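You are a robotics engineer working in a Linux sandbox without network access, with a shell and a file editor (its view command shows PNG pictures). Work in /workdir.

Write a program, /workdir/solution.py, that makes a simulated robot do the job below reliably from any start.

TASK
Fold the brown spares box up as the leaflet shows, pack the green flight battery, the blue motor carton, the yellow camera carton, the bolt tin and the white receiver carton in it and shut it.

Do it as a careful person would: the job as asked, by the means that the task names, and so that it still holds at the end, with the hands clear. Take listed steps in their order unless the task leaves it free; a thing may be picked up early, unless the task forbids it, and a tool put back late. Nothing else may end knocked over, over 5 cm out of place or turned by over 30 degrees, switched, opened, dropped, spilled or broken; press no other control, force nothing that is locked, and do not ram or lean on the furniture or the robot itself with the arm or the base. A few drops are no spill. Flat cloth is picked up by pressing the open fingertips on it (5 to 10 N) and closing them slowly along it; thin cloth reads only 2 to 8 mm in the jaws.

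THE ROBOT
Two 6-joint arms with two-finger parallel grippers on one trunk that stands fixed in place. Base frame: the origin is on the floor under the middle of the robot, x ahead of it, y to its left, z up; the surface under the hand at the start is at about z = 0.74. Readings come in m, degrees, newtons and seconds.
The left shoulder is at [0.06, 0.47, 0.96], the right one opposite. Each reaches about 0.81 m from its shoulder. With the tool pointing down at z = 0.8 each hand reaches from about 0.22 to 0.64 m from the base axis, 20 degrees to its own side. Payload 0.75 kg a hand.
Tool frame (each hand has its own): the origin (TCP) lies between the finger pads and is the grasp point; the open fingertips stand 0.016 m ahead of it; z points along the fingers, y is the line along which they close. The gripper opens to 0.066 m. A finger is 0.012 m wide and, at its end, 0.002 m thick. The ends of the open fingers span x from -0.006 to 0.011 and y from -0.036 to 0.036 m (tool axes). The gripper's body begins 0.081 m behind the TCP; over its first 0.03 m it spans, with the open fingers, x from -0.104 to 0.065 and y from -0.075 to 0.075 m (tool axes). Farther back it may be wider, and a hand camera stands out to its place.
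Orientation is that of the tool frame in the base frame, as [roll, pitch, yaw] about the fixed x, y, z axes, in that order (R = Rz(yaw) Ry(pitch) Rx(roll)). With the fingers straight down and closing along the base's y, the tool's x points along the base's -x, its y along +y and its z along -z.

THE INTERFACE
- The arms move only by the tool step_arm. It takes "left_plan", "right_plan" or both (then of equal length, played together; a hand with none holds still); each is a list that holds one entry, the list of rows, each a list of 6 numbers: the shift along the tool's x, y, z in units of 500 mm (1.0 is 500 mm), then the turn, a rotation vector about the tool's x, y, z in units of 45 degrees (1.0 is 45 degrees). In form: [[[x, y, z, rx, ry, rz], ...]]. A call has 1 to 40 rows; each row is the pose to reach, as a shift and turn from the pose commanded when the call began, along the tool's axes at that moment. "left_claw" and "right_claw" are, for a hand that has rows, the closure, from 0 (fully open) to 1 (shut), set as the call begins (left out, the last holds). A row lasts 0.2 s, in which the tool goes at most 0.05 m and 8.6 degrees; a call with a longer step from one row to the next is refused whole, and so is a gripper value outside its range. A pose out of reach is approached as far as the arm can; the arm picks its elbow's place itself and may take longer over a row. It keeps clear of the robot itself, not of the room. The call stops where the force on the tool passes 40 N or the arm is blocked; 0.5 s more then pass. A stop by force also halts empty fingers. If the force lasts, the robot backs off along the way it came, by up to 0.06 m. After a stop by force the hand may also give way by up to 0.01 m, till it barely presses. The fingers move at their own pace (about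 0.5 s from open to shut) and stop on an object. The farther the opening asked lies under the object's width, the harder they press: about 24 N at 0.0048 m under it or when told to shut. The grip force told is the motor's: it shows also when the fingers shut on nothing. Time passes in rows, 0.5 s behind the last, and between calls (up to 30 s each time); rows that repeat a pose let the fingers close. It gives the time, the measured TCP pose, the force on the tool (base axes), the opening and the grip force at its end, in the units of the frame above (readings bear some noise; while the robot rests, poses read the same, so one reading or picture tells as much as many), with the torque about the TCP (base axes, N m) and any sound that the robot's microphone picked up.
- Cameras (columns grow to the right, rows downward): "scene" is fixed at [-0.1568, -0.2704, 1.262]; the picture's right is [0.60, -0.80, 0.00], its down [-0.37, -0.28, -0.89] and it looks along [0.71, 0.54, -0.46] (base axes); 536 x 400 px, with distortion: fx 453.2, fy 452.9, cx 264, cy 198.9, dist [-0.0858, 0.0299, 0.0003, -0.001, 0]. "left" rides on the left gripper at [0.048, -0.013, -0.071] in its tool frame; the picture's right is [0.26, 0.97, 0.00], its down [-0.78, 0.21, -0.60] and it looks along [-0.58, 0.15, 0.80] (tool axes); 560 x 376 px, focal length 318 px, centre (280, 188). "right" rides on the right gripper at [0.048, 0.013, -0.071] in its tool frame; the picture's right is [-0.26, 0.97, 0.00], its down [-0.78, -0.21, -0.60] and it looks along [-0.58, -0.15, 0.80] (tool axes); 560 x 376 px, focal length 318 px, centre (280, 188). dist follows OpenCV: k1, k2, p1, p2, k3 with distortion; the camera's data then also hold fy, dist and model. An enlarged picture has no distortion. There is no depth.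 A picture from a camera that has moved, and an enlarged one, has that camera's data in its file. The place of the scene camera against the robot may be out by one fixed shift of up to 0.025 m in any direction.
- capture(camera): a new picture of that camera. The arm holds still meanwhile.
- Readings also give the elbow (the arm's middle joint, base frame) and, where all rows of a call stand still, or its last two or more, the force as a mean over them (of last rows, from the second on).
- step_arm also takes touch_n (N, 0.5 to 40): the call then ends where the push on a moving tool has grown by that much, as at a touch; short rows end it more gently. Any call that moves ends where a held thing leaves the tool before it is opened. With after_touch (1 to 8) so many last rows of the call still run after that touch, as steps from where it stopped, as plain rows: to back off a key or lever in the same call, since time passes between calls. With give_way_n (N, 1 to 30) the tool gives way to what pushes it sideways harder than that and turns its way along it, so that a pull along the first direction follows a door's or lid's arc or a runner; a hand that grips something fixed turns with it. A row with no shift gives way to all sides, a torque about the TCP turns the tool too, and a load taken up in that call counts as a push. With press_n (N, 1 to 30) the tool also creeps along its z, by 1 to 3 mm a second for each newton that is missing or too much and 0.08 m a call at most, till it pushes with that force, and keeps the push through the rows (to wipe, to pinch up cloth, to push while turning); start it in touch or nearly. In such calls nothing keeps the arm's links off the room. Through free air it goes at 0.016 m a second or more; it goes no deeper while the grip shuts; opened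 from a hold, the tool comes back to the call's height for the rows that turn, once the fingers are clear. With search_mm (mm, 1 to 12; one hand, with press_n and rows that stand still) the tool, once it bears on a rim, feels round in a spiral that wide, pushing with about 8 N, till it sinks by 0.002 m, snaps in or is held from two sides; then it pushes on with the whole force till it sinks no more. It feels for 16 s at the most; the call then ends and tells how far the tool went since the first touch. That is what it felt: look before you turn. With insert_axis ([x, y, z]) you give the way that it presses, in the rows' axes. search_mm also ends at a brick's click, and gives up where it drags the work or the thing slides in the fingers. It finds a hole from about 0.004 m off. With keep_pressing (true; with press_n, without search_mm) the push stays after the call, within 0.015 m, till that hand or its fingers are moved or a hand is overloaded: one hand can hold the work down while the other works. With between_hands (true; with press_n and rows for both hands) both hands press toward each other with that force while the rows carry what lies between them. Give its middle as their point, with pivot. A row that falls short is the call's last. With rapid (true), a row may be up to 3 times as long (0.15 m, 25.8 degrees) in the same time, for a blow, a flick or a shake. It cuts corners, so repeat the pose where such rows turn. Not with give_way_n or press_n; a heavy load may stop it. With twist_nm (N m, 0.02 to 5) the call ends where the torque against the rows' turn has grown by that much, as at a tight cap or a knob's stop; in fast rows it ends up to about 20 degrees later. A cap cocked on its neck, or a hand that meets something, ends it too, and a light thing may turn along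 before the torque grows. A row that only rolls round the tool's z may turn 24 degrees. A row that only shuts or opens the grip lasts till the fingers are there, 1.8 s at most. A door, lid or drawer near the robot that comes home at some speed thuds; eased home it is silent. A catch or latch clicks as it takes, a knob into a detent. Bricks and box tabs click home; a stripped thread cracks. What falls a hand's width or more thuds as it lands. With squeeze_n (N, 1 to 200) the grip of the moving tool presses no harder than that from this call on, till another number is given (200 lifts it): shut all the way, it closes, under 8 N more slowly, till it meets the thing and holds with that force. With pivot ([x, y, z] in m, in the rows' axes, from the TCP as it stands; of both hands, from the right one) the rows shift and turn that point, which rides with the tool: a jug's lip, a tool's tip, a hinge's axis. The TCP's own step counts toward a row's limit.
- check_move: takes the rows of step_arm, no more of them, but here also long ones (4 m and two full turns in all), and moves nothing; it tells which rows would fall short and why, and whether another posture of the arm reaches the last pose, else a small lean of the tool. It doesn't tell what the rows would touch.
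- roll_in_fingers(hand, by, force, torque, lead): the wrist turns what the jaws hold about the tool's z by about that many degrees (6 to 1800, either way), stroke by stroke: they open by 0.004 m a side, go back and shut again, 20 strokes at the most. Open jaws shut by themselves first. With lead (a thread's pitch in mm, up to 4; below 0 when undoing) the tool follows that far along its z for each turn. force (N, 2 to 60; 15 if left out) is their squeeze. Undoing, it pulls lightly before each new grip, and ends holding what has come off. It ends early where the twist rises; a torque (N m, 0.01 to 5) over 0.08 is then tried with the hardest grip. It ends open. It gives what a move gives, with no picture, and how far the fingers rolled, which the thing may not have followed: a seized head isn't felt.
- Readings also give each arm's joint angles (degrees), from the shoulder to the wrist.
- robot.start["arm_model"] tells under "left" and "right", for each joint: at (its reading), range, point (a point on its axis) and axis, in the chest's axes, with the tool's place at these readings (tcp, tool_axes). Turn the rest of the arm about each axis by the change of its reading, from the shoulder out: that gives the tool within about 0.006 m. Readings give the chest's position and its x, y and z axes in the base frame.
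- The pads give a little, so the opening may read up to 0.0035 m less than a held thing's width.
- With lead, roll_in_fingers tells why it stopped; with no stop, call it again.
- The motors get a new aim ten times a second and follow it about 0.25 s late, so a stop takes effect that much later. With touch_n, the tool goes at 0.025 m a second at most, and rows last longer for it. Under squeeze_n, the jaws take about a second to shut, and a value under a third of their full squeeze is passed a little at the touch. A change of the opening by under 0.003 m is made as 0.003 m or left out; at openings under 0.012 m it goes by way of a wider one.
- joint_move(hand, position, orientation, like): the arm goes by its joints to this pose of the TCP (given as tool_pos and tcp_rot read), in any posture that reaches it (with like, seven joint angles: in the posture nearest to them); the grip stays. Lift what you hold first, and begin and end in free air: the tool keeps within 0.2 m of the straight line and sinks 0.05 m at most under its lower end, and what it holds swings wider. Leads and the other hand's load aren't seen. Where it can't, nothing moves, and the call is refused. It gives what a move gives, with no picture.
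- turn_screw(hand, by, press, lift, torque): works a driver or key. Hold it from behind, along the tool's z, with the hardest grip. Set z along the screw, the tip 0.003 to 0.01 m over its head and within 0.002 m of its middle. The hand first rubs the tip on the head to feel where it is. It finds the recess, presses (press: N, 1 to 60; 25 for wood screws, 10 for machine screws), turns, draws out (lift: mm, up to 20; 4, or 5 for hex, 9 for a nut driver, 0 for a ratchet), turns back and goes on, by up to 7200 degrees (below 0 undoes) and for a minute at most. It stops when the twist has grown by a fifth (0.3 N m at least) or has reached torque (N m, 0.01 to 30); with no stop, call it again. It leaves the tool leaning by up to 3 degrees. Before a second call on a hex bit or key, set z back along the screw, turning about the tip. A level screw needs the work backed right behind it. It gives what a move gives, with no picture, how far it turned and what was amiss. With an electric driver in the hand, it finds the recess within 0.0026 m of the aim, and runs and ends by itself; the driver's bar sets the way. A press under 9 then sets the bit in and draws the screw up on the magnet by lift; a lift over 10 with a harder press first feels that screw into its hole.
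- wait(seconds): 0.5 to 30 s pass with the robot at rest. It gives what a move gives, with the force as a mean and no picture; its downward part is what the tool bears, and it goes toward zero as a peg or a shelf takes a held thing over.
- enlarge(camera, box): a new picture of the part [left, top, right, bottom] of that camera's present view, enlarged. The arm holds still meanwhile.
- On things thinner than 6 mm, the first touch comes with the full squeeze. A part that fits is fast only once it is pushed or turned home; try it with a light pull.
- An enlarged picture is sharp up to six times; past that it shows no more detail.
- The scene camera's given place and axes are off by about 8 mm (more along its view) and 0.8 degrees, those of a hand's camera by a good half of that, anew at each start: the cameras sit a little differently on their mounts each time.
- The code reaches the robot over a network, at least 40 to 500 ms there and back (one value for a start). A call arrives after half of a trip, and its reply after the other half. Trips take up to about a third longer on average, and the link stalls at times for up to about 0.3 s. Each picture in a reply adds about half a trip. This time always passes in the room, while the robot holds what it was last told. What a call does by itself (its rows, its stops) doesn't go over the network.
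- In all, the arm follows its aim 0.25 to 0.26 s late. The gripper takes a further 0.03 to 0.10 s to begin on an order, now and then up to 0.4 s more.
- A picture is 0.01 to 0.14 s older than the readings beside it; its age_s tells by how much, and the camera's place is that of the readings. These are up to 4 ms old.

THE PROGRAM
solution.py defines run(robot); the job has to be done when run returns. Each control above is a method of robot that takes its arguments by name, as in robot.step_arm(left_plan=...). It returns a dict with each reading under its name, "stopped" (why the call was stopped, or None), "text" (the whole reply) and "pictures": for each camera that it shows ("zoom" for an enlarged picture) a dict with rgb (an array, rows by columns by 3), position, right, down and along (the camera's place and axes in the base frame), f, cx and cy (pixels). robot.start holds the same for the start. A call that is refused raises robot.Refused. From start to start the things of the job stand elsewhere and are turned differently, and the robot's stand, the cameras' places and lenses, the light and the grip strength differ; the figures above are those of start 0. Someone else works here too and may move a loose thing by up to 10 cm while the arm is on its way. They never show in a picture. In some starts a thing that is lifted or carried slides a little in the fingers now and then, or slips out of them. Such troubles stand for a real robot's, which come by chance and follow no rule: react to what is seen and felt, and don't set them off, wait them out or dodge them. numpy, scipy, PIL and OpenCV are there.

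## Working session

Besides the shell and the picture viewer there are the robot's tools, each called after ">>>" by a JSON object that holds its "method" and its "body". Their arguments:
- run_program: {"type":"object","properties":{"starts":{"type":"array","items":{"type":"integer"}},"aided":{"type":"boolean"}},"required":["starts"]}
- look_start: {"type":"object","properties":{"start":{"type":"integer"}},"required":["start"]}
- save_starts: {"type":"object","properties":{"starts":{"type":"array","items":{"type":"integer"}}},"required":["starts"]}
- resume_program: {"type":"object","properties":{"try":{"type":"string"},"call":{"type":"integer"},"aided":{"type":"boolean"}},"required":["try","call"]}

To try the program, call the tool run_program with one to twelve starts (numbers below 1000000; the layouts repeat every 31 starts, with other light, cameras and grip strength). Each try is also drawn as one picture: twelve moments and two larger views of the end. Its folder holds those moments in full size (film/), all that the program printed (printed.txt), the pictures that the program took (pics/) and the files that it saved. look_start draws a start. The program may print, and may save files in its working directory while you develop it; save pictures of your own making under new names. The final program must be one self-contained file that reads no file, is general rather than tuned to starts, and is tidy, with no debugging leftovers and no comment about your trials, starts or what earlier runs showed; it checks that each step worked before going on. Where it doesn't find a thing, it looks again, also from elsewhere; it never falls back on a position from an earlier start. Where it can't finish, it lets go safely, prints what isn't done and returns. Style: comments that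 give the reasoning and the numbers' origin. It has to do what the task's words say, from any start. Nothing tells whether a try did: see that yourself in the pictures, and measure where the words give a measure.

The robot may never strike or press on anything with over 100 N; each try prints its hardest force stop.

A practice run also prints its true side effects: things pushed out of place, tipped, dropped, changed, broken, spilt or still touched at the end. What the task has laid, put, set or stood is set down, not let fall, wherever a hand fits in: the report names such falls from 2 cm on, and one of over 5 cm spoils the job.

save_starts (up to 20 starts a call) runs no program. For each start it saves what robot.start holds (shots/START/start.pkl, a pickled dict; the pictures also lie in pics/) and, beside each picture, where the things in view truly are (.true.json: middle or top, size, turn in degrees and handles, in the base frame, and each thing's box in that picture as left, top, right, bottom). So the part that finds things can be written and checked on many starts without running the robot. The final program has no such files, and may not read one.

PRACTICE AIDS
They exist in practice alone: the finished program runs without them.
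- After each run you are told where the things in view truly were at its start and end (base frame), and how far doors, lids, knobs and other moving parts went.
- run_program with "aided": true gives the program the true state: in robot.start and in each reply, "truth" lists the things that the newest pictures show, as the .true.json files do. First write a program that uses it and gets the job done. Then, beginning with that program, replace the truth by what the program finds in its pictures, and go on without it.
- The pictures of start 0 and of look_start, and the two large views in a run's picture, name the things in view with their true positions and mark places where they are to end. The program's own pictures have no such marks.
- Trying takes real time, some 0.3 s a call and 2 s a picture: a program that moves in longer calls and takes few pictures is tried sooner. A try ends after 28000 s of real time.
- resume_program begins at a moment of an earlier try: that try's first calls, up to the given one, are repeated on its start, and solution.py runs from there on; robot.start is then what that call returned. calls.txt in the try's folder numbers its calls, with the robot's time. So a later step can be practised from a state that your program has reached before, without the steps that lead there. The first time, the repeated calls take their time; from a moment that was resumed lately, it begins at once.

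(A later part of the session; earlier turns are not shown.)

View /workdir/m0.png

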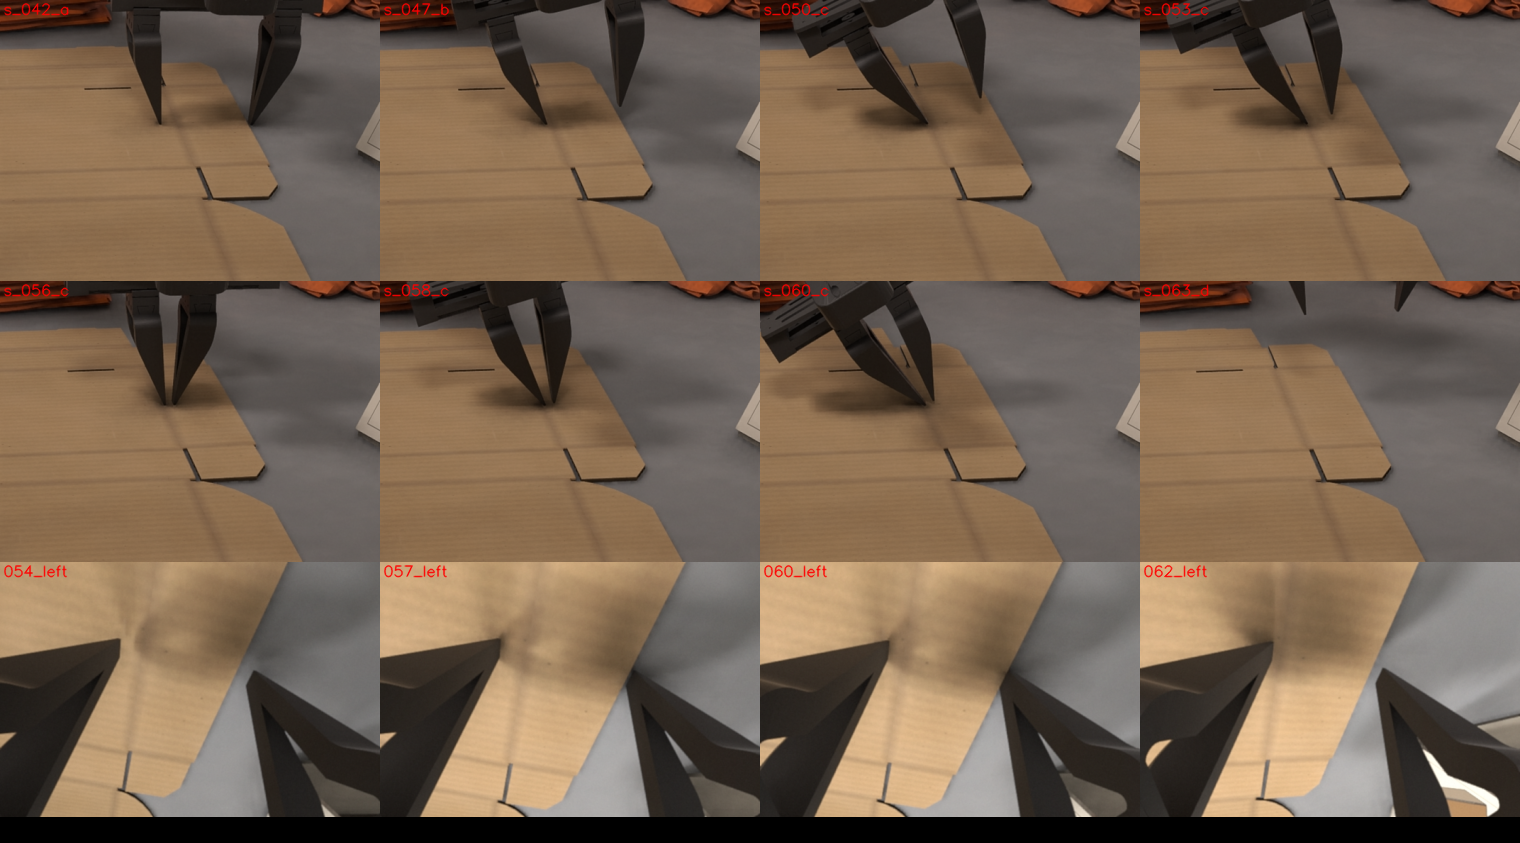

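```bash
cd /workdir && ls && cat b l && cat src/kin.py
```

```text
an1.py
an2.py
an3.py
an4.py
b
build.py
cal1.pkl
exp
l
m0.png
m1.png
pics
runs
sheet.py
shots
solution.py
src
start0
tools_rect.py
#!/bin/bash
cd /workdir; python3 build.py src/kin.py src/arm.py src/see.py src/survey.py $(cat parts.txt 2>/dev/null) exp/dev.py "$@"; python3 -c "import ast;ast.parse(open('solution.py').read())"
#!/bin/bash
cd /workdir; d=$(ls -d runs/* | tail -1); echo $d; cat $d/log.txt | sed 's/np.float64//g; s/  */ /g' | cut -c1-${W:-300}; ls $d/s_*.png >/dev/null 2>&1 && python3 sheet.py ${1:-4} ${2:-380} $d/s_*.png
import numpy as np
import cv2
from scipy.optimize import least_squares
from scipy.spatial.transform import Rotation as Rot

MM = 1e-3
X, Y, Z = np.eye(3)


# ---------------------------------------------------------------- geometry

def unit(v):
    v = np.asarray(v, float)
    return v / np.linalg.norm(v)


def rot(axis, deg):
    return cv2.Rodrigues(unit(axis) * np.radians(deg))[0]


def rotvec(R):
    return Rot.from_matrix(R).as_rotvec()


def pose(R=None, p=(0, 0, 0)):
    T = np.eye(4)
    if R is not None:
        T[:3, :3] = R
    T[:3, 3] = p
    return T


def inv(T):
    return pose(T[:3, :3].T, -T[:3, :3].T @ T[:3, 3])


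def apply(T, points):
    return np.asarray(points, float) @ T[:3, :3].T + T[:3, 3]


def nudge(x):
    """The pose of a shift x[:3] (m) and a rotation vector x[3:] (radians)."""
    return pose(cv2.Rodrigues(np.array(x[3:6], float))[0], x[:3])


def hinge(point, axis, deg):
    R = rot(axis, deg)
    return pose(R, point - R @ np.asarray(point, float))


def shifted(T, d):
    return pose(T[:3, :3], T[:3, 3] + d)


def gap(A, B):
    """Distance (m) and angle (degrees) between two poses."""
    c = (np.trace(A[:3, :3].T @ B[:3, :3]) - 1) / 2
    return np.linalg.norm(A[:3, 3] - B[:3, 3]), np.degrees(np.arccos(np.clip(c, -1, 1)))


def blend(A, B, t, about=(0, 0, 0)):
    """The pose at t between A and B; the point 'about' (tool axes) goes straight."""
    R = A[:3, :3] @ cv2.Rodrigues(t * rotvec(A[:3, :3].T @ B[:3, :3]))[0]
    return pose(R, (1 - t) * apply(A, about) + t * apply(B, about) - R @ about)


def spin(i, a):
    """Rotation by a (radians) about the coordinate axis i."""
    j, k = (i + 1) % 3, (i + 2) % 3
    R = np.eye(3)
    R[j, j] = R[k, k] = np.cos(a)
    R[k, j] = np.sin(a)
    R[j, k] = -R[k, j]
    return R


class Chain:
    """Kinematics of one arm. The link lengths are those of robot.start["arm_model"];
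    its third joint is fixed and left out. The right arm mirrors the left."""

    UPPER, FORE, HAND = np.array([0.06, 0, 0.3]), 0.3, 0.2
    FLANGE = np.array([[0, 0, 1.0], [0, 1, 0], [-1, 0, 0]])

    def __init__(self, side, start):
        model = start["arm_model"][side]
        self.sign = -1.0 if side == "left" else 1.0
        self.shoulder = np.add(model["point"][1], start["chest position"])
        self.limits = np.radians(np.delete(model["range"], 2, 0))

    def links(self, q):
        """Tool pose, joint axes and a point on each axis."""
        s = self.sign
        waist = spin(2, s * q[0])
        elbow = self.shoulder + waist @ spin(1, q[1]) @ self.UPPER
        fore = waist @ spin(1, q[1] + q[2] - np.pi / 2)
        wrist = elbow + fore[:, 0] * self.FORE
        rolled = fore @ spin(0, s * q[3])
        hand = rolled @ spin(1, q[4]) @ spin(0, s * q[5])
        axes = [s * Z, waist[:, 1], waist[:, 1], s * fore[:, 0], rolled[:, 1], s * hand[:, 0]]
        points = [self.shoulder, self.shoulder, elbow, wrist, wrist, wrist]
        return pose(hand @ self.FLANGE, wrist + hand[:, 0] * self.HAND), np.array(axes), np.array(points)

    def forward(self, q):
        return self.links(q)[0]

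    def inverse(self, T, near=None):
        """Joint angles for T with the elbow up, or None. Of the two wrist postures it takes
        the one nearest to 'near', else the one with the wrist bent down."""
        s = self.sign
        w = T[:3, 3] - T[:3, 2] * self.HAND - self.shoulder
        heading, r, d = np.arctan2(w[1], w[0]), np.hypot(w[0], w[1]), np.linalg.norm(w)
        upper = np.linalg.norm(self.UPPER)
        c = (upper ** 2 + d ** 2 - self.FORE ** 2) / (2 * upper * d)
        if abs(c) > 1:
            return None
        lean = np.arctan2(r, w[2]) - np.arccos(c) - np.arctan2(self.UPPER[0], self.UPPER[2])
        elbow = spin(1, lean) @ self.UPPER
        pitch = np.arctan2(elbow[2] - w[2], r - elbow[0])
        M = (spin(2, heading) @ spin(1, pitch)).T @ T[:3, :3] @ self.FLANGE.T
        both = [np.array([s * heading, lean, pitch - lean + np.pi / 2,
                          s * np.arctan2(k * M[1, 0], -k * M[2, 0]),
                          k * np.arccos(np.clip(M[0, 0], -1, 1)),
                          s * np.arctan2(k * M[0, 1], k * M[0, 2])]) for k in (1, -1)]
        return both[0] if near is None else min(both, key=lambda q: np.abs(q - near).sum())
```

```bash
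cd /workdir && cat src/arm.py && cat exp/dev.py
```

```text
from kin import *
# ---------------------------------------------------------------- the arms

class Trouble(Exception):
    """A step did not work."""


# The fingers as the scene camera shows them (tool axes, m): each ends in an edge 10 mm wide and
# 1.3 mm thick, 16 mm ahead of the TCP. From there back the inner face falls away by 0.095, the
# outer face by 0.43, and the two narrow sides by 0.2 (+x) and 0.35 (-x).
TIP = np.array([3.6, 0, 16]) * MM
OPEN = 66 * MM


def finger(k, width=OPEN):
    """The middle of the inner edge of the fingertip on the side k (+1 or -1) of the tool's y."""
    return TIP + [0, k * width / 2, 0]


def claw_for(width):
    return float(np.clip(1 - width / OPEN, 0, 1))


def tool(point, at, along, across):
    """Tool pose with its own 'point' at 'at', the fingers along 'along', y near 'across'."""
    z = unit(along)
    y = unit(across - z * np.dot(across, z))
    R = np.c_[np.cross(y, z), y, z]
    return pose(R, at - R @ point)


class Arm:
    """One arm, driven by where its fingers truly are.

    A joint comes to rest short of its command by its friction and its sag, both measured from
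    commands and readings in free air, so every row is sent that much farther. The zero errors
    of the joints and the camera's seat are found anew at each start (see calibrate)."""

    FRICTION = np.radians([0.16, 1.09, 0.43, 0.08, 0.16, 0.11])
    SAG = np.radians([0, 2.75, 1.8, 2.07, 2.45, 0])  # per metre of level lever

    def __init__(self, side, start):
        self.side = side
        self.chain = Chain(side, start)
        self.zero = np.zeros(6)   # true joint angles less the readings
        self.seat = np.eye(4)     # true tool frame in the frame that the joints give
        self.read(start)
        self.told_mount = inv(self.reading) @ camera_pose(start["pictures"][side])
        self.mount = self.told_mount
        self.command = self.reading
        self.aim = self.q         # joint angles last aimed at
        self.slack = np.zeros(6)  # where each joint stands in its friction band, -1 to 1
        self.drift = np.zeros(3)  # what the command has to lie beside the model's

    def read(self, reply):
        R = Rot.from_euler("xyz", reply[self.side + "_tcp_rot"], degrees=True).as_matrix()
        self.reading = pose(R, reply[self.side + "_tool_pos"])
        coarse = np.radians(np.delete(reply[self.side + "_joint angles"], 2))
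        fine = self.chain.inverse(self.reading, coarse)
        self.q = fine if fine is not None and np.abs(fine - coarse).max() < 0.03 else coarse
        self.width = reply[self.side + "_gripper_width"]
        self.force = np.array(reply[self.side + "_ft_force"])

    def true(self, q):
        return self.chain.forward(q + self.zero) @ self.seat

    @property
    def now(self):
        return self.true(self.q)

    @property
    def goal(self):
        return self.true(self.aim)

    def solve(self, T, near=None):
        q = self.chain.inverse(T @ inv(self.seat), near)
        return None if q is None else q - self.zero

    def margin(self, q):
        """How many degrees q keeps from the joints' ends, a straight elbow (11.3) and the
        wrist's singular posture; below 0 it should not be used."""
        if q is None:
            return -180.0
        low, high = self.chain.limits.T
        return np.degrees(min((q - low).min() - 0.07, (high - q).min() - 0.07, q[2] - 0.40, q[4] - 0.14))

    def sag(self, q):
        T, axes, points = self.chain.links(q)
        loads = np.array([points[3]] * 3 + [T[:3, 3]] * 3)
        return self.SAG * (np.cross(loads - points, Z) * axes).sum(1)

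    def rows(self, path, loaded):
        """Commands for a path of joint angles. Under load the reading lags on purpose, so the
        path goes on from the last aim; in free air it goes on from the reading."""
        last, slack, out = self.aim if loaded else self.q, self.slack, []
        for q in path:
            slack = np.clip(slack + (q - last) / np.radians(0.1), -1, 1)
            T = self.chain.forward(q + self.sag(q) + self.FRICTION * slack)
            out.append((shifted(T, self.drift), q, slack))
            last = q
        return out


class Rig:
    """The robot with both its arms."""

    ROW, TURN = 0.048, 8.3  # the most that a row may go, m and degrees

    def __init__(self, robot):
        self.robot = robot
        self.left, self.right = self.arms = [Arm(s, robot.start) for s in ("left", "right")]
        self.text = ""

    def call(self, name, **args):
        reply = getattr(self.robot, name)(**args)
        if "left_tool_pos" in reply:
            for arm in self.arms:
                arm.read(reply)
            self.text += reply["text"]
        return reply

    def jump(self, arm, q):
        """Go by the joints, in free air. It also makes the commanded pose known exactly."""
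        T = arm.chain.forward(q + arm.sag(q))
        self.call("joint_move", hand=arm.side, position=T[:3, 3].tolist(),
                  orientation=Rot.from_matrix(T[:3, :3]).as_euler("xyz", degrees=True).tolist(),
                  like=np.insert(np.degrees(q), 2, 0).tolist())
        arm.command, arm.aim, arm.drift = T, q, np.zeros(3)
        arm.slack = np.clip((q - arm.q) / arm.FRICTION, -1, 1)

    def play(self, paths, width=None, loaded=False, rest=1, **options):
        """Send {arm: joint angles for each row}. Returns why it stopped, or None."""
        n = max(len(p) for p in paths.values()) + rest
        plans = {a: a.rows(list(p) + [p[-1]] * (n - len(p)), loaded) for a, p in paths.items()}
        steps = {a: [] for a in plans}
        for i in range(n):  # split the rows that the friction's lead has made too long
            before = {a: plans[a][i - 1][0] if i else a.command for a in plans}
            parts = max(int(max(np.divide(gap(before[a], plans[a][i][0]), (self.ROW, self.TURN)))) + 1
                        for a in plans)
            for a in plans:
                T, q, slack = plans[a][i]
                steps[a] += [(blend(before[a], T, (k + 1) / parts), q, slack) for k in range(parts)]
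        for a, w in (width or {}).items():
            options[a.side + "_claw"] = claw_for(w)
        for first in range(0, len(next(iter(steps.values()))), 40):
            args = dict(options)
            for a in steps:
                moves = [inv(a.command) @ s[0] for s in steps[a][first:first + 40]]
                args[a.side + "_plan"] = [[np.r_[D[:3, 3] / 0.5, np.degrees(rotvec(D[:3, :3])) / 45].tolist()
                                           for D in moves]]
            stopped = self.call("step_arm", **args)["stopped"]
            for a in steps:
                done = steps[a][first:first + 40]
                if stopped:  # the command is now about where the tool has got to
                    a.command = min((s[0] for s in done), key=lambda T: np.dot(gap(T, a.reading), (1, 0.002)))
                    a.command = pose(a.command[:3, :3], a.reading[:3, 3])
                    a.aim, a.slack = a.q, np.zeros(6)
                else:
                    a.command, a.aim, a.slack = done[-1]
            if stopped:
                return stopped
        return None

    def trace(self, arm, poses, step=0.01, about=TIP):
        """Joint angles along straight lines through the poses, 'step' m (or 300 degrees
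        for each metre of it) a row."""
        T, q, path = arm.goal, arm.aim, []
        for goal in poses:
            d = np.linalg.norm(apply(goal, about) - apply(T, about))
            n = int(max(d / step, gap(T, goal)[1] / min(7.0, 500 * step))) + 1
            for k in range(n):
                q = arm.solve(blend(T, goal, (k + 1) / n, about), q)
                if q is None:
                    raise Trouble(f"the {arm.side} hand does not reach {goal[:3, 3].round(3)}")
                path.append(q)
            T = goal
        return path

    def move(self, arm, *poses, step=0.01, about=TIP, width=None, **options):
        return self.play({arm: self.trace(arm, poses, step, about)},
                         None if width is None else {arm: width}, **options)

    def swing(self, arm, q, width=None):
        """A free move, straight in the joints."""
        n = 1
        while True:
            path = [arm.aim + (q - arm.aim) * k / n for k in range(n + 1)]
            T = [arm.true(p) for p in path]
            if all(np.all(np.less(gap(a, b), (0.035, 7.5))) for a, b in zip(T, T[1:])):
                break
            n += 1 + n // 4
        return self.play({arm: path[1:]}, None if width is None else {arm: width})

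    def settle(self, arm, within=1 * MM, about=TIP, tries=4):
        """In free air, bring the reading to the aim; returns what is left."""
        for i in range(tries + 1):
            off = apply(arm.goal, about) - apply(arm.now, about)
            if np.linalg.norm(off) < within or i == tries:
                return off
            arm.drift = np.clip(arm.drift + 0.6 * off, -0.02, 0.02)
            self.play({arm: [arm.aim]})

    def grip(self, arm, width, rows=3, **options):
        return self.play({arm: [arm.aim] * rows}, {arm: width}, loaded=True, rest=0, **options)

    def look(self, arm):
        """A picture of the hand's camera, with the joint angles at which it was taken."""
        shot = dict(self.call("capture", camera=arm.side)["pictures"][arm.side])
        q = arm.chain.inverse(camera_pose(shot) @ inv(arm.told_mount), arm.q)
        shot["q"] = arm.q if q is None else q
        shot["pose"] = arm.true(shot["q"]) @ arm.mount
        return shot


def camera_pose(shot):
    U, _, V = np.linalg.svd(np.c_[shot["right"], shot["down"], shot["along"]])
    return pose(U @ V, shot["position"])
from survey import *
import pickle, sys, time
np.set_printoptions(precision=1,suppress=True,linewidth=200)
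LOG=open('log.txt','w')
def say(*a): print(*a,file=LOG,flush=True)
class Spy:
    def __init__(s,robot,n=0): s.r=robot; s.n=n; s.start=robot.start; s.Refused=robot.Refused; s.last=robot.start; s.t=0; s.truth=robot.start.get('truth')
    def __getattr__(s,name):
        def f(**k):
            s.n+=1; r=getattr(s.r,name)(**k); s.last=r; s.t=r.get('time',s.t); s.truth=r.get('truth',s.truth)
            if r.get('stopped'): say('   STOP',s.n,r['stopped'][:150])
            for l in r['text'].split('\n'):
                if any(w in l for w in ('sound','click','thud','heard','short','slid','left the')): say('   TXT',s.n,l[:200])
            return r
        return f
def checkpoint(name,rig,**extra):
    spy=rig.robot; rig.robot=None
    pickle.dump(dict(n=spy.n,arms=[a.__dict__|{'chain':a.chain.__dict__} for a in rig.arms],extra=extra),open(f'ck_{name}.pkl','wb')); rig.robot=spy
    say('CHECKPOINT',name,spy.n)
def restore(robot,path):
    d=pickle.load(open(path,'rb')); rig=Rig.__new__(Rig); rig.robot=Spy(robot,d['n']); rig.text=''; rig.arms=[]
    for v in d['arms']:
        a=Arm.__new__(Arm); a.__dict__=dict(v); a.chain=Chain.__new__(Chain); a.chain.__dict__=v['chain']; rig.arms.append(a)
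    rig.left,rig.right=rig.arms
    return rig,d['extra']
def things(rig): return {t['name'].replace('brown spares box','').strip():t for t in rig.robot.truth or []}
def true_box(rig):
    b=things(rig)['']; return on_table(*b['centre'][:2],np.radians(b['yaw']),0.74)
def report(rig,tag,B=None,pic=False):
    if pic: rig.call('capture',camera='scene')
    T=things(rig); s=' '.join(f"{''.join(w[0] for w in n.split()).upper()}={t['now']:.0f}" for n,t in sorted(T.items()) if 'now' in t and abs(t['now'])>0.4)
    b=T.get('',{}); o=''
    if B is not None:
        for a in rig.arms:
            if a.now[2,3]<0.9: o+=f" | {a.side[0]} tip {apply(inv(B)@a.now,TIP)*1000} err {B[:3,:3].T@(apply(a.now,TIP)-apply(a.goal,TIP))*1000} w{a.width*1000:.0f} F{B[:3,:3].T@a.force}"
    say(f"[{rig.robot.n} {rig.robot.t:.0f}s] {tag}: {s} box {b.get('centre')} {b.get('yaw')} t{b.get('tilt')}{o}")
def snap(rig,name,P,w=70):
    c=rig.scene; u=pixels(c,apply(inv(camera_pose(c)),P)); H,W=c['rgb'].shape[:2]
    x=int(np.clip(u[0]-w,0,W-2*w)); y=int(np.clip(u[1]-w*.75,0,H-1.5*w))
    z=rig.call('enlarge',camera='scene',box=[x,y,x+2*w,y+int(1.5*w)])['pictures']['zoom']
    cv2.imwrite(f's_{rig.robot.n:03d}_{name}.png',z['rgb'][:,:,::-1])
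```

```bash
cd /workdir && cat src/see.py src/survey.py && cat exp/e5.py
```

```text
from arm import *
# ---------------------------------------------------------------- pictures

def pixels(shot, points):
    """Columns and rows of points given in the camera's axes."""
    z = np.maximum(points[..., 2], 1e-3)
    x, y = points[..., 0] / z, points[..., 1] / z
    if "dist" in shot:
        k1, k2, p1, p2, k3 = shot["dist"]
        r2 = np.minimum(x * x + y * y, 1.5)
        s = 1 + k1 * r2 + k2 * r2 ** 2 + k3 * r2 ** 3
        x, y = x * s + 2 * p1 * x * y + p2 * (r2 + 2 * x * x), y * s + p1 * (r2 + 2 * y * y) + 2 * p2 * x * y
    return np.stack([shot["f"] * x + shot["cx"], shot.get("fy", shot["f"]) * y + shot["cy"]], -1) - 0.5


def sample(image, uv):
    uv = uv.astype(np.float32)
    return cv2.remap(image, uv[..., 0], uv[..., 1], cv2.INTER_LINEAR, borderMode=cv2.BORDER_REPLICATE)


def in_view(shot, uv, rim=3):
    h, w = shot["rgb"].shape[:2]
    return (uv[..., 0] > rim) & (uv[..., 0] < w - 1 - rim) & (uv[..., 1] > rim) & (uv[..., 1] < h - 1 - rim)


def layers(shot):
    """Brightness and brownness. Card is far redder than blue under any lamp; the table, the
    walls and the robot are grey. The 60 keeps the grain of dark places down."""
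    if "light" not in shot:
        rgb = shot["rgb"].astype(np.float32)
        shot["light"] = rgb.sum(2)
        shot["brown"] = (rgb[..., 0] - rgb[..., 2]) / (shot["light"] + 60)
    return shot["light"], shot["brown"]


def normals(shot, view, points, along, outward):
    """Pixels of edge points and the edges' normals in the picture, pointing outward."""
    uv = pixels(shot, apply(view, points))
    t = pixels(shot, apply(view, points + along * MM)) - uv
    n = np.c_[t[:, 1], -t[:, 0]] / (np.linalg.norm(t, axis=1)[:, None] + 1e-9)
    out = pixels(shot, apply(view, points + outward * MM)) - uv
    return uv, n * np.sign((n * out).sum(1))[:, None]


def steepest_fall(image, uv, n, reach):
    """Where, within 'reach' pixels along each normal, the image falls most over 3 pixels."""
    k = np.arange(-reach - 2, reach + 2.1, 0.5)
    lines = uv[:, None] + k[None, :, None] * n[:, None]
    side = np.c_[n[:, 1], -n[:, 0]][:, None]
    values = sum(sample(image, lines + side * d) for d in (-1.5, 0, 1.5)) / 3
    fall = cv2.GaussianBlur(values[:, :-6] - values[:, 6:], (5, 1), 0)
    i, r = fall[:, 1:-1].argmax(1) + 1, np.arange(len(uv))
    a, b, c = fall[r, i - 1], fall[r, i], fall[r, i + 1]
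    offset = k[i + 3] + np.clip(0.25 * (a - c) / np.minimum(a - 2 * b + c, -1e-6), -0.5, 0.5)
    return uv + offset[:, None] * n, b


class Edges:
    """Points of a model's edges and where a picture shows them."""

    def __init__(self, shot, points, n, hits, keep):
        self.shot, self.points, self.n, self.hits = shot, points[keep], n[keep], hits[keep]

    def misfit(self, view):
        return ((pixels(self.shot, apply(view, self.points)) - self.hits) * self.n).sum(1)


def finger_edges(shot, view, reach):
    """The outline of the two open fingertips, dark against what lies behind."""
    points, along, outward = [], [], []
    for k in (-1, 1):
        for a, b, out in (((9.0, 35.2, 14), (13.0, 43.8, -6), (1, 0, 0)),
                          ((7.1, 33, 16), (0.1, 33, 16), (0, -1, 0)),
                          ((-2.1, 33.2, 14), (-10.2, 35.4, -9), (0, -1, 0))):
            a, b, out = np.multiply([a, b, out], [1, k, 1])
            points += list(np.linspace(a, b, 8) * MM)
            along += [unit(b - a)] * 8
            outward += [out] * 8
    points = np.array(points)
    uv, n = normals(shot, view, points, np.array(along), np.array(outward, float))
    hits, rise = steepest_fall(-layers(shot)[0], uv, n, reach)
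    return Edges(shot, points, n, hits, rise > 50)


# Half the outline of the flat blank (mm), from a rectified picture of it. Origin: the middle of
# the floor panel, on the table; y runs toward the lid.
HALF = np.array([(36, -200), (38, -203), (69, -203), (71, -200), (90.8, -200), (94.3, -144), (100.3, -144),
                 (100.3, -148), (136.5, -148), (146, -128), (146, -89.2), (148, -89.2), (148, 89.2),
                 (146, 89.2), (146, 128), (136.5, 148), (100.3, 148), (93, 149.6), (101, 151.3), (109.5, 157),
                 (118, 167.5), (127, 182), (135, 197.5), (135, 293), (93, 309.6), (92.7, 316.7), (87, 317),
                 (76, 359.6)]) * MM
OUTLINE = np.vstack([HALF, HALF[::-1] * [-1, 1]])
CARD = 3 * MM


def rim_points(polygon, step=6 * MM):
    """Points along the sides of a polygon (counter-clockwise), with the sides' directions."""
    points, along = [], []
    for a, b in zip(polygon, np.roll(polygon, -1, 0)):
        length = np.linalg.norm(b - a)
        if length > 8 * MM:
            n = int(length / step)
            points += list(a + (np.arange(n)[:, None] + 0.5) / n * (b - a))
            along += [(b - a) / length] * n
    return np.pad(points, ((0, 0), (0, 1))), np.pad(along, ((0, 0), (0, 1)))


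def card_edges(shot, view, points, along, outward, reach):
    """Where card gives way to something grey that is not a dark finger in front of it."""
    light, brown = layers(shot)
    uv, n = normals(shot, view, points, along, outward)
    hits, fall = steepest_fall(brown, uv, n, reach)
    inner, outer = sample(light, hits[:, None] + np.array([-3, 3])[:, None] * n[:, None]).T
    keep = (fall > 0.05) & in_view(shot, hits) & (outer > 0.45 * inner) & (apply(view, points)[:, 2] > 0.03)
    return Edges(shot, points, n, hits, keep)


def blank_edges(shot, view, reach):
    points, along = rim_points(OUTLINE)
    outward = np.cross(along, Z)
    # Where the cut face is in view, the outline is its lower edge.
    points[:, 2] = np.where(((inv(view)[:3, 3] - points) * outward).sum(1) > 0, 0, CARD)
    return card_edges(shot, view, points, along, outward, reach)


def fit_view(find, shot, view, reaches, doubt=(0.05, 0.1)):
    """Refine the pose of a model in the camera's axes, in ever narrower searches. 'doubt' is
    how far (m, radians) it may go for the cost of one pixel."""
    for reach in reaches:
        edges = find(shot, view, reach)
        x = least_squares(lambda x: np.r_[edges.misfit(nudge(x) @ view), x / np.repeat(doubt, 3)],
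                          np.zeros(6), loss="cauchy", f_scale=max(0.4, reach / 8), x_scale=0.01, max_nfev=25).x
        view = nudge(x) @ view
    return view, find(shot, view, reaches[-1])


def on_table(x, y, heading, height):
    return pose(spin(2, heading), (x, y, height))


def calibrate(shots, blank):
    """Find each arm's zero errors and camera seat, and the blank's place, from pictures
    {arm: [shot]} that show the flat blank beyond the open fingers. Returns the blank's pose
    and the median misfit in pixels."""
    seen = {}
    for arm, series in shots.items():
        bright = dict(series[0], rgb=np.percentile([s["rgb"] for s in series], 75, axis=0))
        bright.pop("light", None)
        starts = [pose(p=(x, y, 0)) @ inv(arm.mount) for x in (-0.006, 0.006) for y in (-0.006, 0.006)]
        fits = [fit_view(finger_edges, bright, v, (20, 10, 5, 2), (0.01, 0.003)) for v in starts]
        tips = max(fits, key=lambda f: (np.abs(f[1].misfit(f[0])) < 0.7).sum())[1]
        views = []
        for shot in series:
            view, edges = fit_view(blank_edges, shot, inv(arm.true(shot["q"]) @ arm.mount) @ blank, (30, 20, 10, 5, 3))
            if (np.abs(edges.misfit(view)) < 0.7).sum() > 50:
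                views.append(edges)
        seen[arm] = tips, views
    # The spreads are those of the robot's data sheet: wrist zeros 2 degrees, camera seat 4 mm and
    # 0.4 degrees. A picture's own pose may be off by 0.7 mm and 0.12 degrees (play in the gears).
    spread = np.r_[np.radians([0.6, 0.6, 0.6, 2, 2, 2]), [4 * MM] * 3, np.radians([0.45] * 3), [1 * MM] * 3]
    play = np.r_[[0.7 * MM] * 3, np.radians([0.12] * 3)]
    base = np.r_[blank[:2, 3], np.arctan2(blank[1, 0], blank[0, 0]), blank[2, 3]]

    def whitened(edges, view):
        """The edges' own best view and the matrix that weighs a step from it."""
        fit = least_squares(lambda x: edges.misfit(nudge(x) @ view), np.zeros(6), loss="cauchy", f_scale=0.4, x_scale=0.01)
        info = fit.jac.T @ fit.jac / 0.6 ** 2 + np.eye(6)
        return nudge(fit.x) @ view, np.linalg.cholesky(np.linalg.inv(np.linalg.inv(info) + np.diag(play ** 2))).T

    measured = {arm: [(e.shot["q"], *whitened(e, inv(arm.true(e.shot["q"]) @ arm.mount) @ blank)) for e in views]
                for arm, (_, views) in seen.items()}

    def unpack(x):
        for i, arm in enumerate(seen):
            v = x[4 + 15 * i:19 + 15 * i] * spread
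            arm.zero, arm.seat = v[:6], pose(p=v[12:])
            arm.mount = pose(p=v[6:9]) @ arm.told_mount @ nudge(np.r_[0, 0, 0, v[9:12]])
        return on_table(*(base + x[:4] * [0.03, 0.03, 0.1, 0.002]))

    def misfit(x):
        B, out = unpack(x), [x]
        for arm, (tips, _) in seen.items():
            out.append(tips.misfit(inv(arm.mount)) / 1.0)
            for q, view, weight in measured[arm]:
                D = inv(arm.true(q) @ arm.mount) @ B @ inv(view)
                out.append(weight @ np.r_[D[:3, 3], rotvec(D[:3, :3])])
        return np.concatenate(out)

    fit = least_squares(misfit, np.zeros(4 + 15 * len(seen)), loss="soft_l1", f_scale=2)
    return unpack(fit.x), {arm: len(m) for arm, m in measured.items()}, np.sqrt(np.mean(fit.fun ** 2))
from see import *
# ---------------------------------------------------------------- looking round

PARK = np.radians([5, 0, 75, 0, 95, 0])  # hand high beside the work, clear of the other arm


def viewpoint(arm, eye, target, right):
    """The tool pose that puts the hand's camera at 'eye', looking at 'target'."""
    z = unit(target - eye)
    x = unit(right - z * np.dot(right, z))
    return pose(np.c_[x, np.cross(z, x), z], eye) @ inv(arm.mount)


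def survey_poses(arm, blank, count=7):
    """Views of the blank that lie far apart in the joints, so that each zero error shows."""
    rng, found = np.random.default_rng(0), []
    rim = apply(blank, rim_points(OUTLINE)[0])
    for _ in range(1500):
        target = apply(blank, [0, rng.uniform(-0.05, 0.22), 0])
        eye = target + rng.uniform([-0.2, -0.35, 0.2], [0.1, 0.35, 0.34])
        T = viewpoint(arm, eye, target, rot(Z, rng.uniform(0, 360)) @ X)
        q = arm.solve(T)
        if (arm.margin(q) > 8 and abs(q[3]) < 1.2 and T[2, 2] < -0.55 and T[2, 3] > blank[2, 3] + 0.13
                and 0.29 < T[0, 3] < 0.52 and apply(T, [-0.11, 0, -0.1])[0] < 0.6):
            p = apply(inv(T @ arm.mount), rim)
            # The fingers hide the picture's lower corners.
            clear = (p[:, 2] > 0) & (np.abs(p[:, 0]) < 0.8 * p[:, 2]) & (np.abs(p[:, 1]) < 0.55 * p[:, 2])
            clear &= (p[:, 1] < -0.2 * p[:, 2]) | (np.abs(p[:, 0]) < 0.35 * p[:, 2])
            found.append((clear.sum(), q))
    found = [q for _, q in sorted(found, key=lambda f: -f[0])[:max(2 * count, len(found) // 2)]]
    chosen = found[:1]
    while len(chosen) < min(count, len(found)):
        chosen.append(max(found, key=lambda q: min(np.linalg.norm((q - c) * [2, 2, 1, 1.5, 1.5, 0.7]) for c in chosen)))
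    return sorted(chosen, key=lambda q: q[5])


def survey(rig, blank):
    shots = {}
    for arm in rig.arms:
        rig.jump(arm, PARK)
    for arm in rig.arms:
        shots[arm] = []
        for q in survey_poses(arm, blank):
            rig.swing(arm, q)
            shots[arm].append(rig.look(arm))
        rig.swing(arm, PARK)
    return calibrate(shots, blank)
from dev import *
def run(robot):
    rig,x=restore(robot,'/workdir/runs/009_start12/ck_cal.pkl'); B=x['B']; rig.scene=x['scene']
    L,R=rig.arms
    P=lambda *v: apply(B,np.array(v)*MM); D=lambda *v: B[:3,:3]@np.array(v,float)
    # far side (box -x): outward = -x
    def F(xin,z,roll,w,sx=-1,y=0):
        a=np.radians(roll); out=D(sx*np.cos(a),0,np.sin(a)); al=D(sx*np.sin(a),0,-np.cos(a))
        return tool(finger(-1,w*MM),P(sx*xin,y,z),al,out)
    def rep(tag):
        M=inv(B)@L.now
        report(rig,f'{tag} in={apply(M,finger(-1,L.width))*1000} out={apply(M,finger(1,L.width))*1000}',B)
    q=L.solve(F(87,3,-2,66)); say(np.degrees(q))
    rig.swing(L,L.solve(F(87,70,-2,66))); rig.move(L,F(87,12,-2,66)); say(rig.settle(L,.7*MM)*1000)
    rig.look(L); rep('above')
    rig.move(L,F(87,0,-2,66),step=.003,loaded=True); rep('down'); rig.look(L); snap(rig,'a',P(-120,0,0),50)
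    rig.move(L,F(87,0,-2,58),step=.002,loaded=True,width=58*MM); rep('closed'); rig.look(L)
    rig.move(L,F(87,0,5,56),F(87,0,12,55),step=.004,loaded=True,width=54*MM); rep('rolled'); rig.look(L); snap(rig,'b',P(-120,0,0),50)
    for roll,w in ((20,50),(25,42),(25,30),(20,18),(10,8),(0,5),(15,5),(30,5)):
        rig.move(L,F(87,0,roll,w),step=.004,loaded=True,width=w*MM); rep(f'{roll} {w}')
        if w in (42,18,5): snap(rig,'c',P(-120,0,0),50)
    rig.move(L,F(87,0,10,35),step=.006,loaded=True,width=35*MM); rep('open')
    rig.move(L,F(87,70,0,66),step=.01,loaded=True,width=66*MM); rep('up');snap(rig,'d',P(-120,0,0),50)
    rig.call('wait',seconds=5); report(rig,'waited')
```

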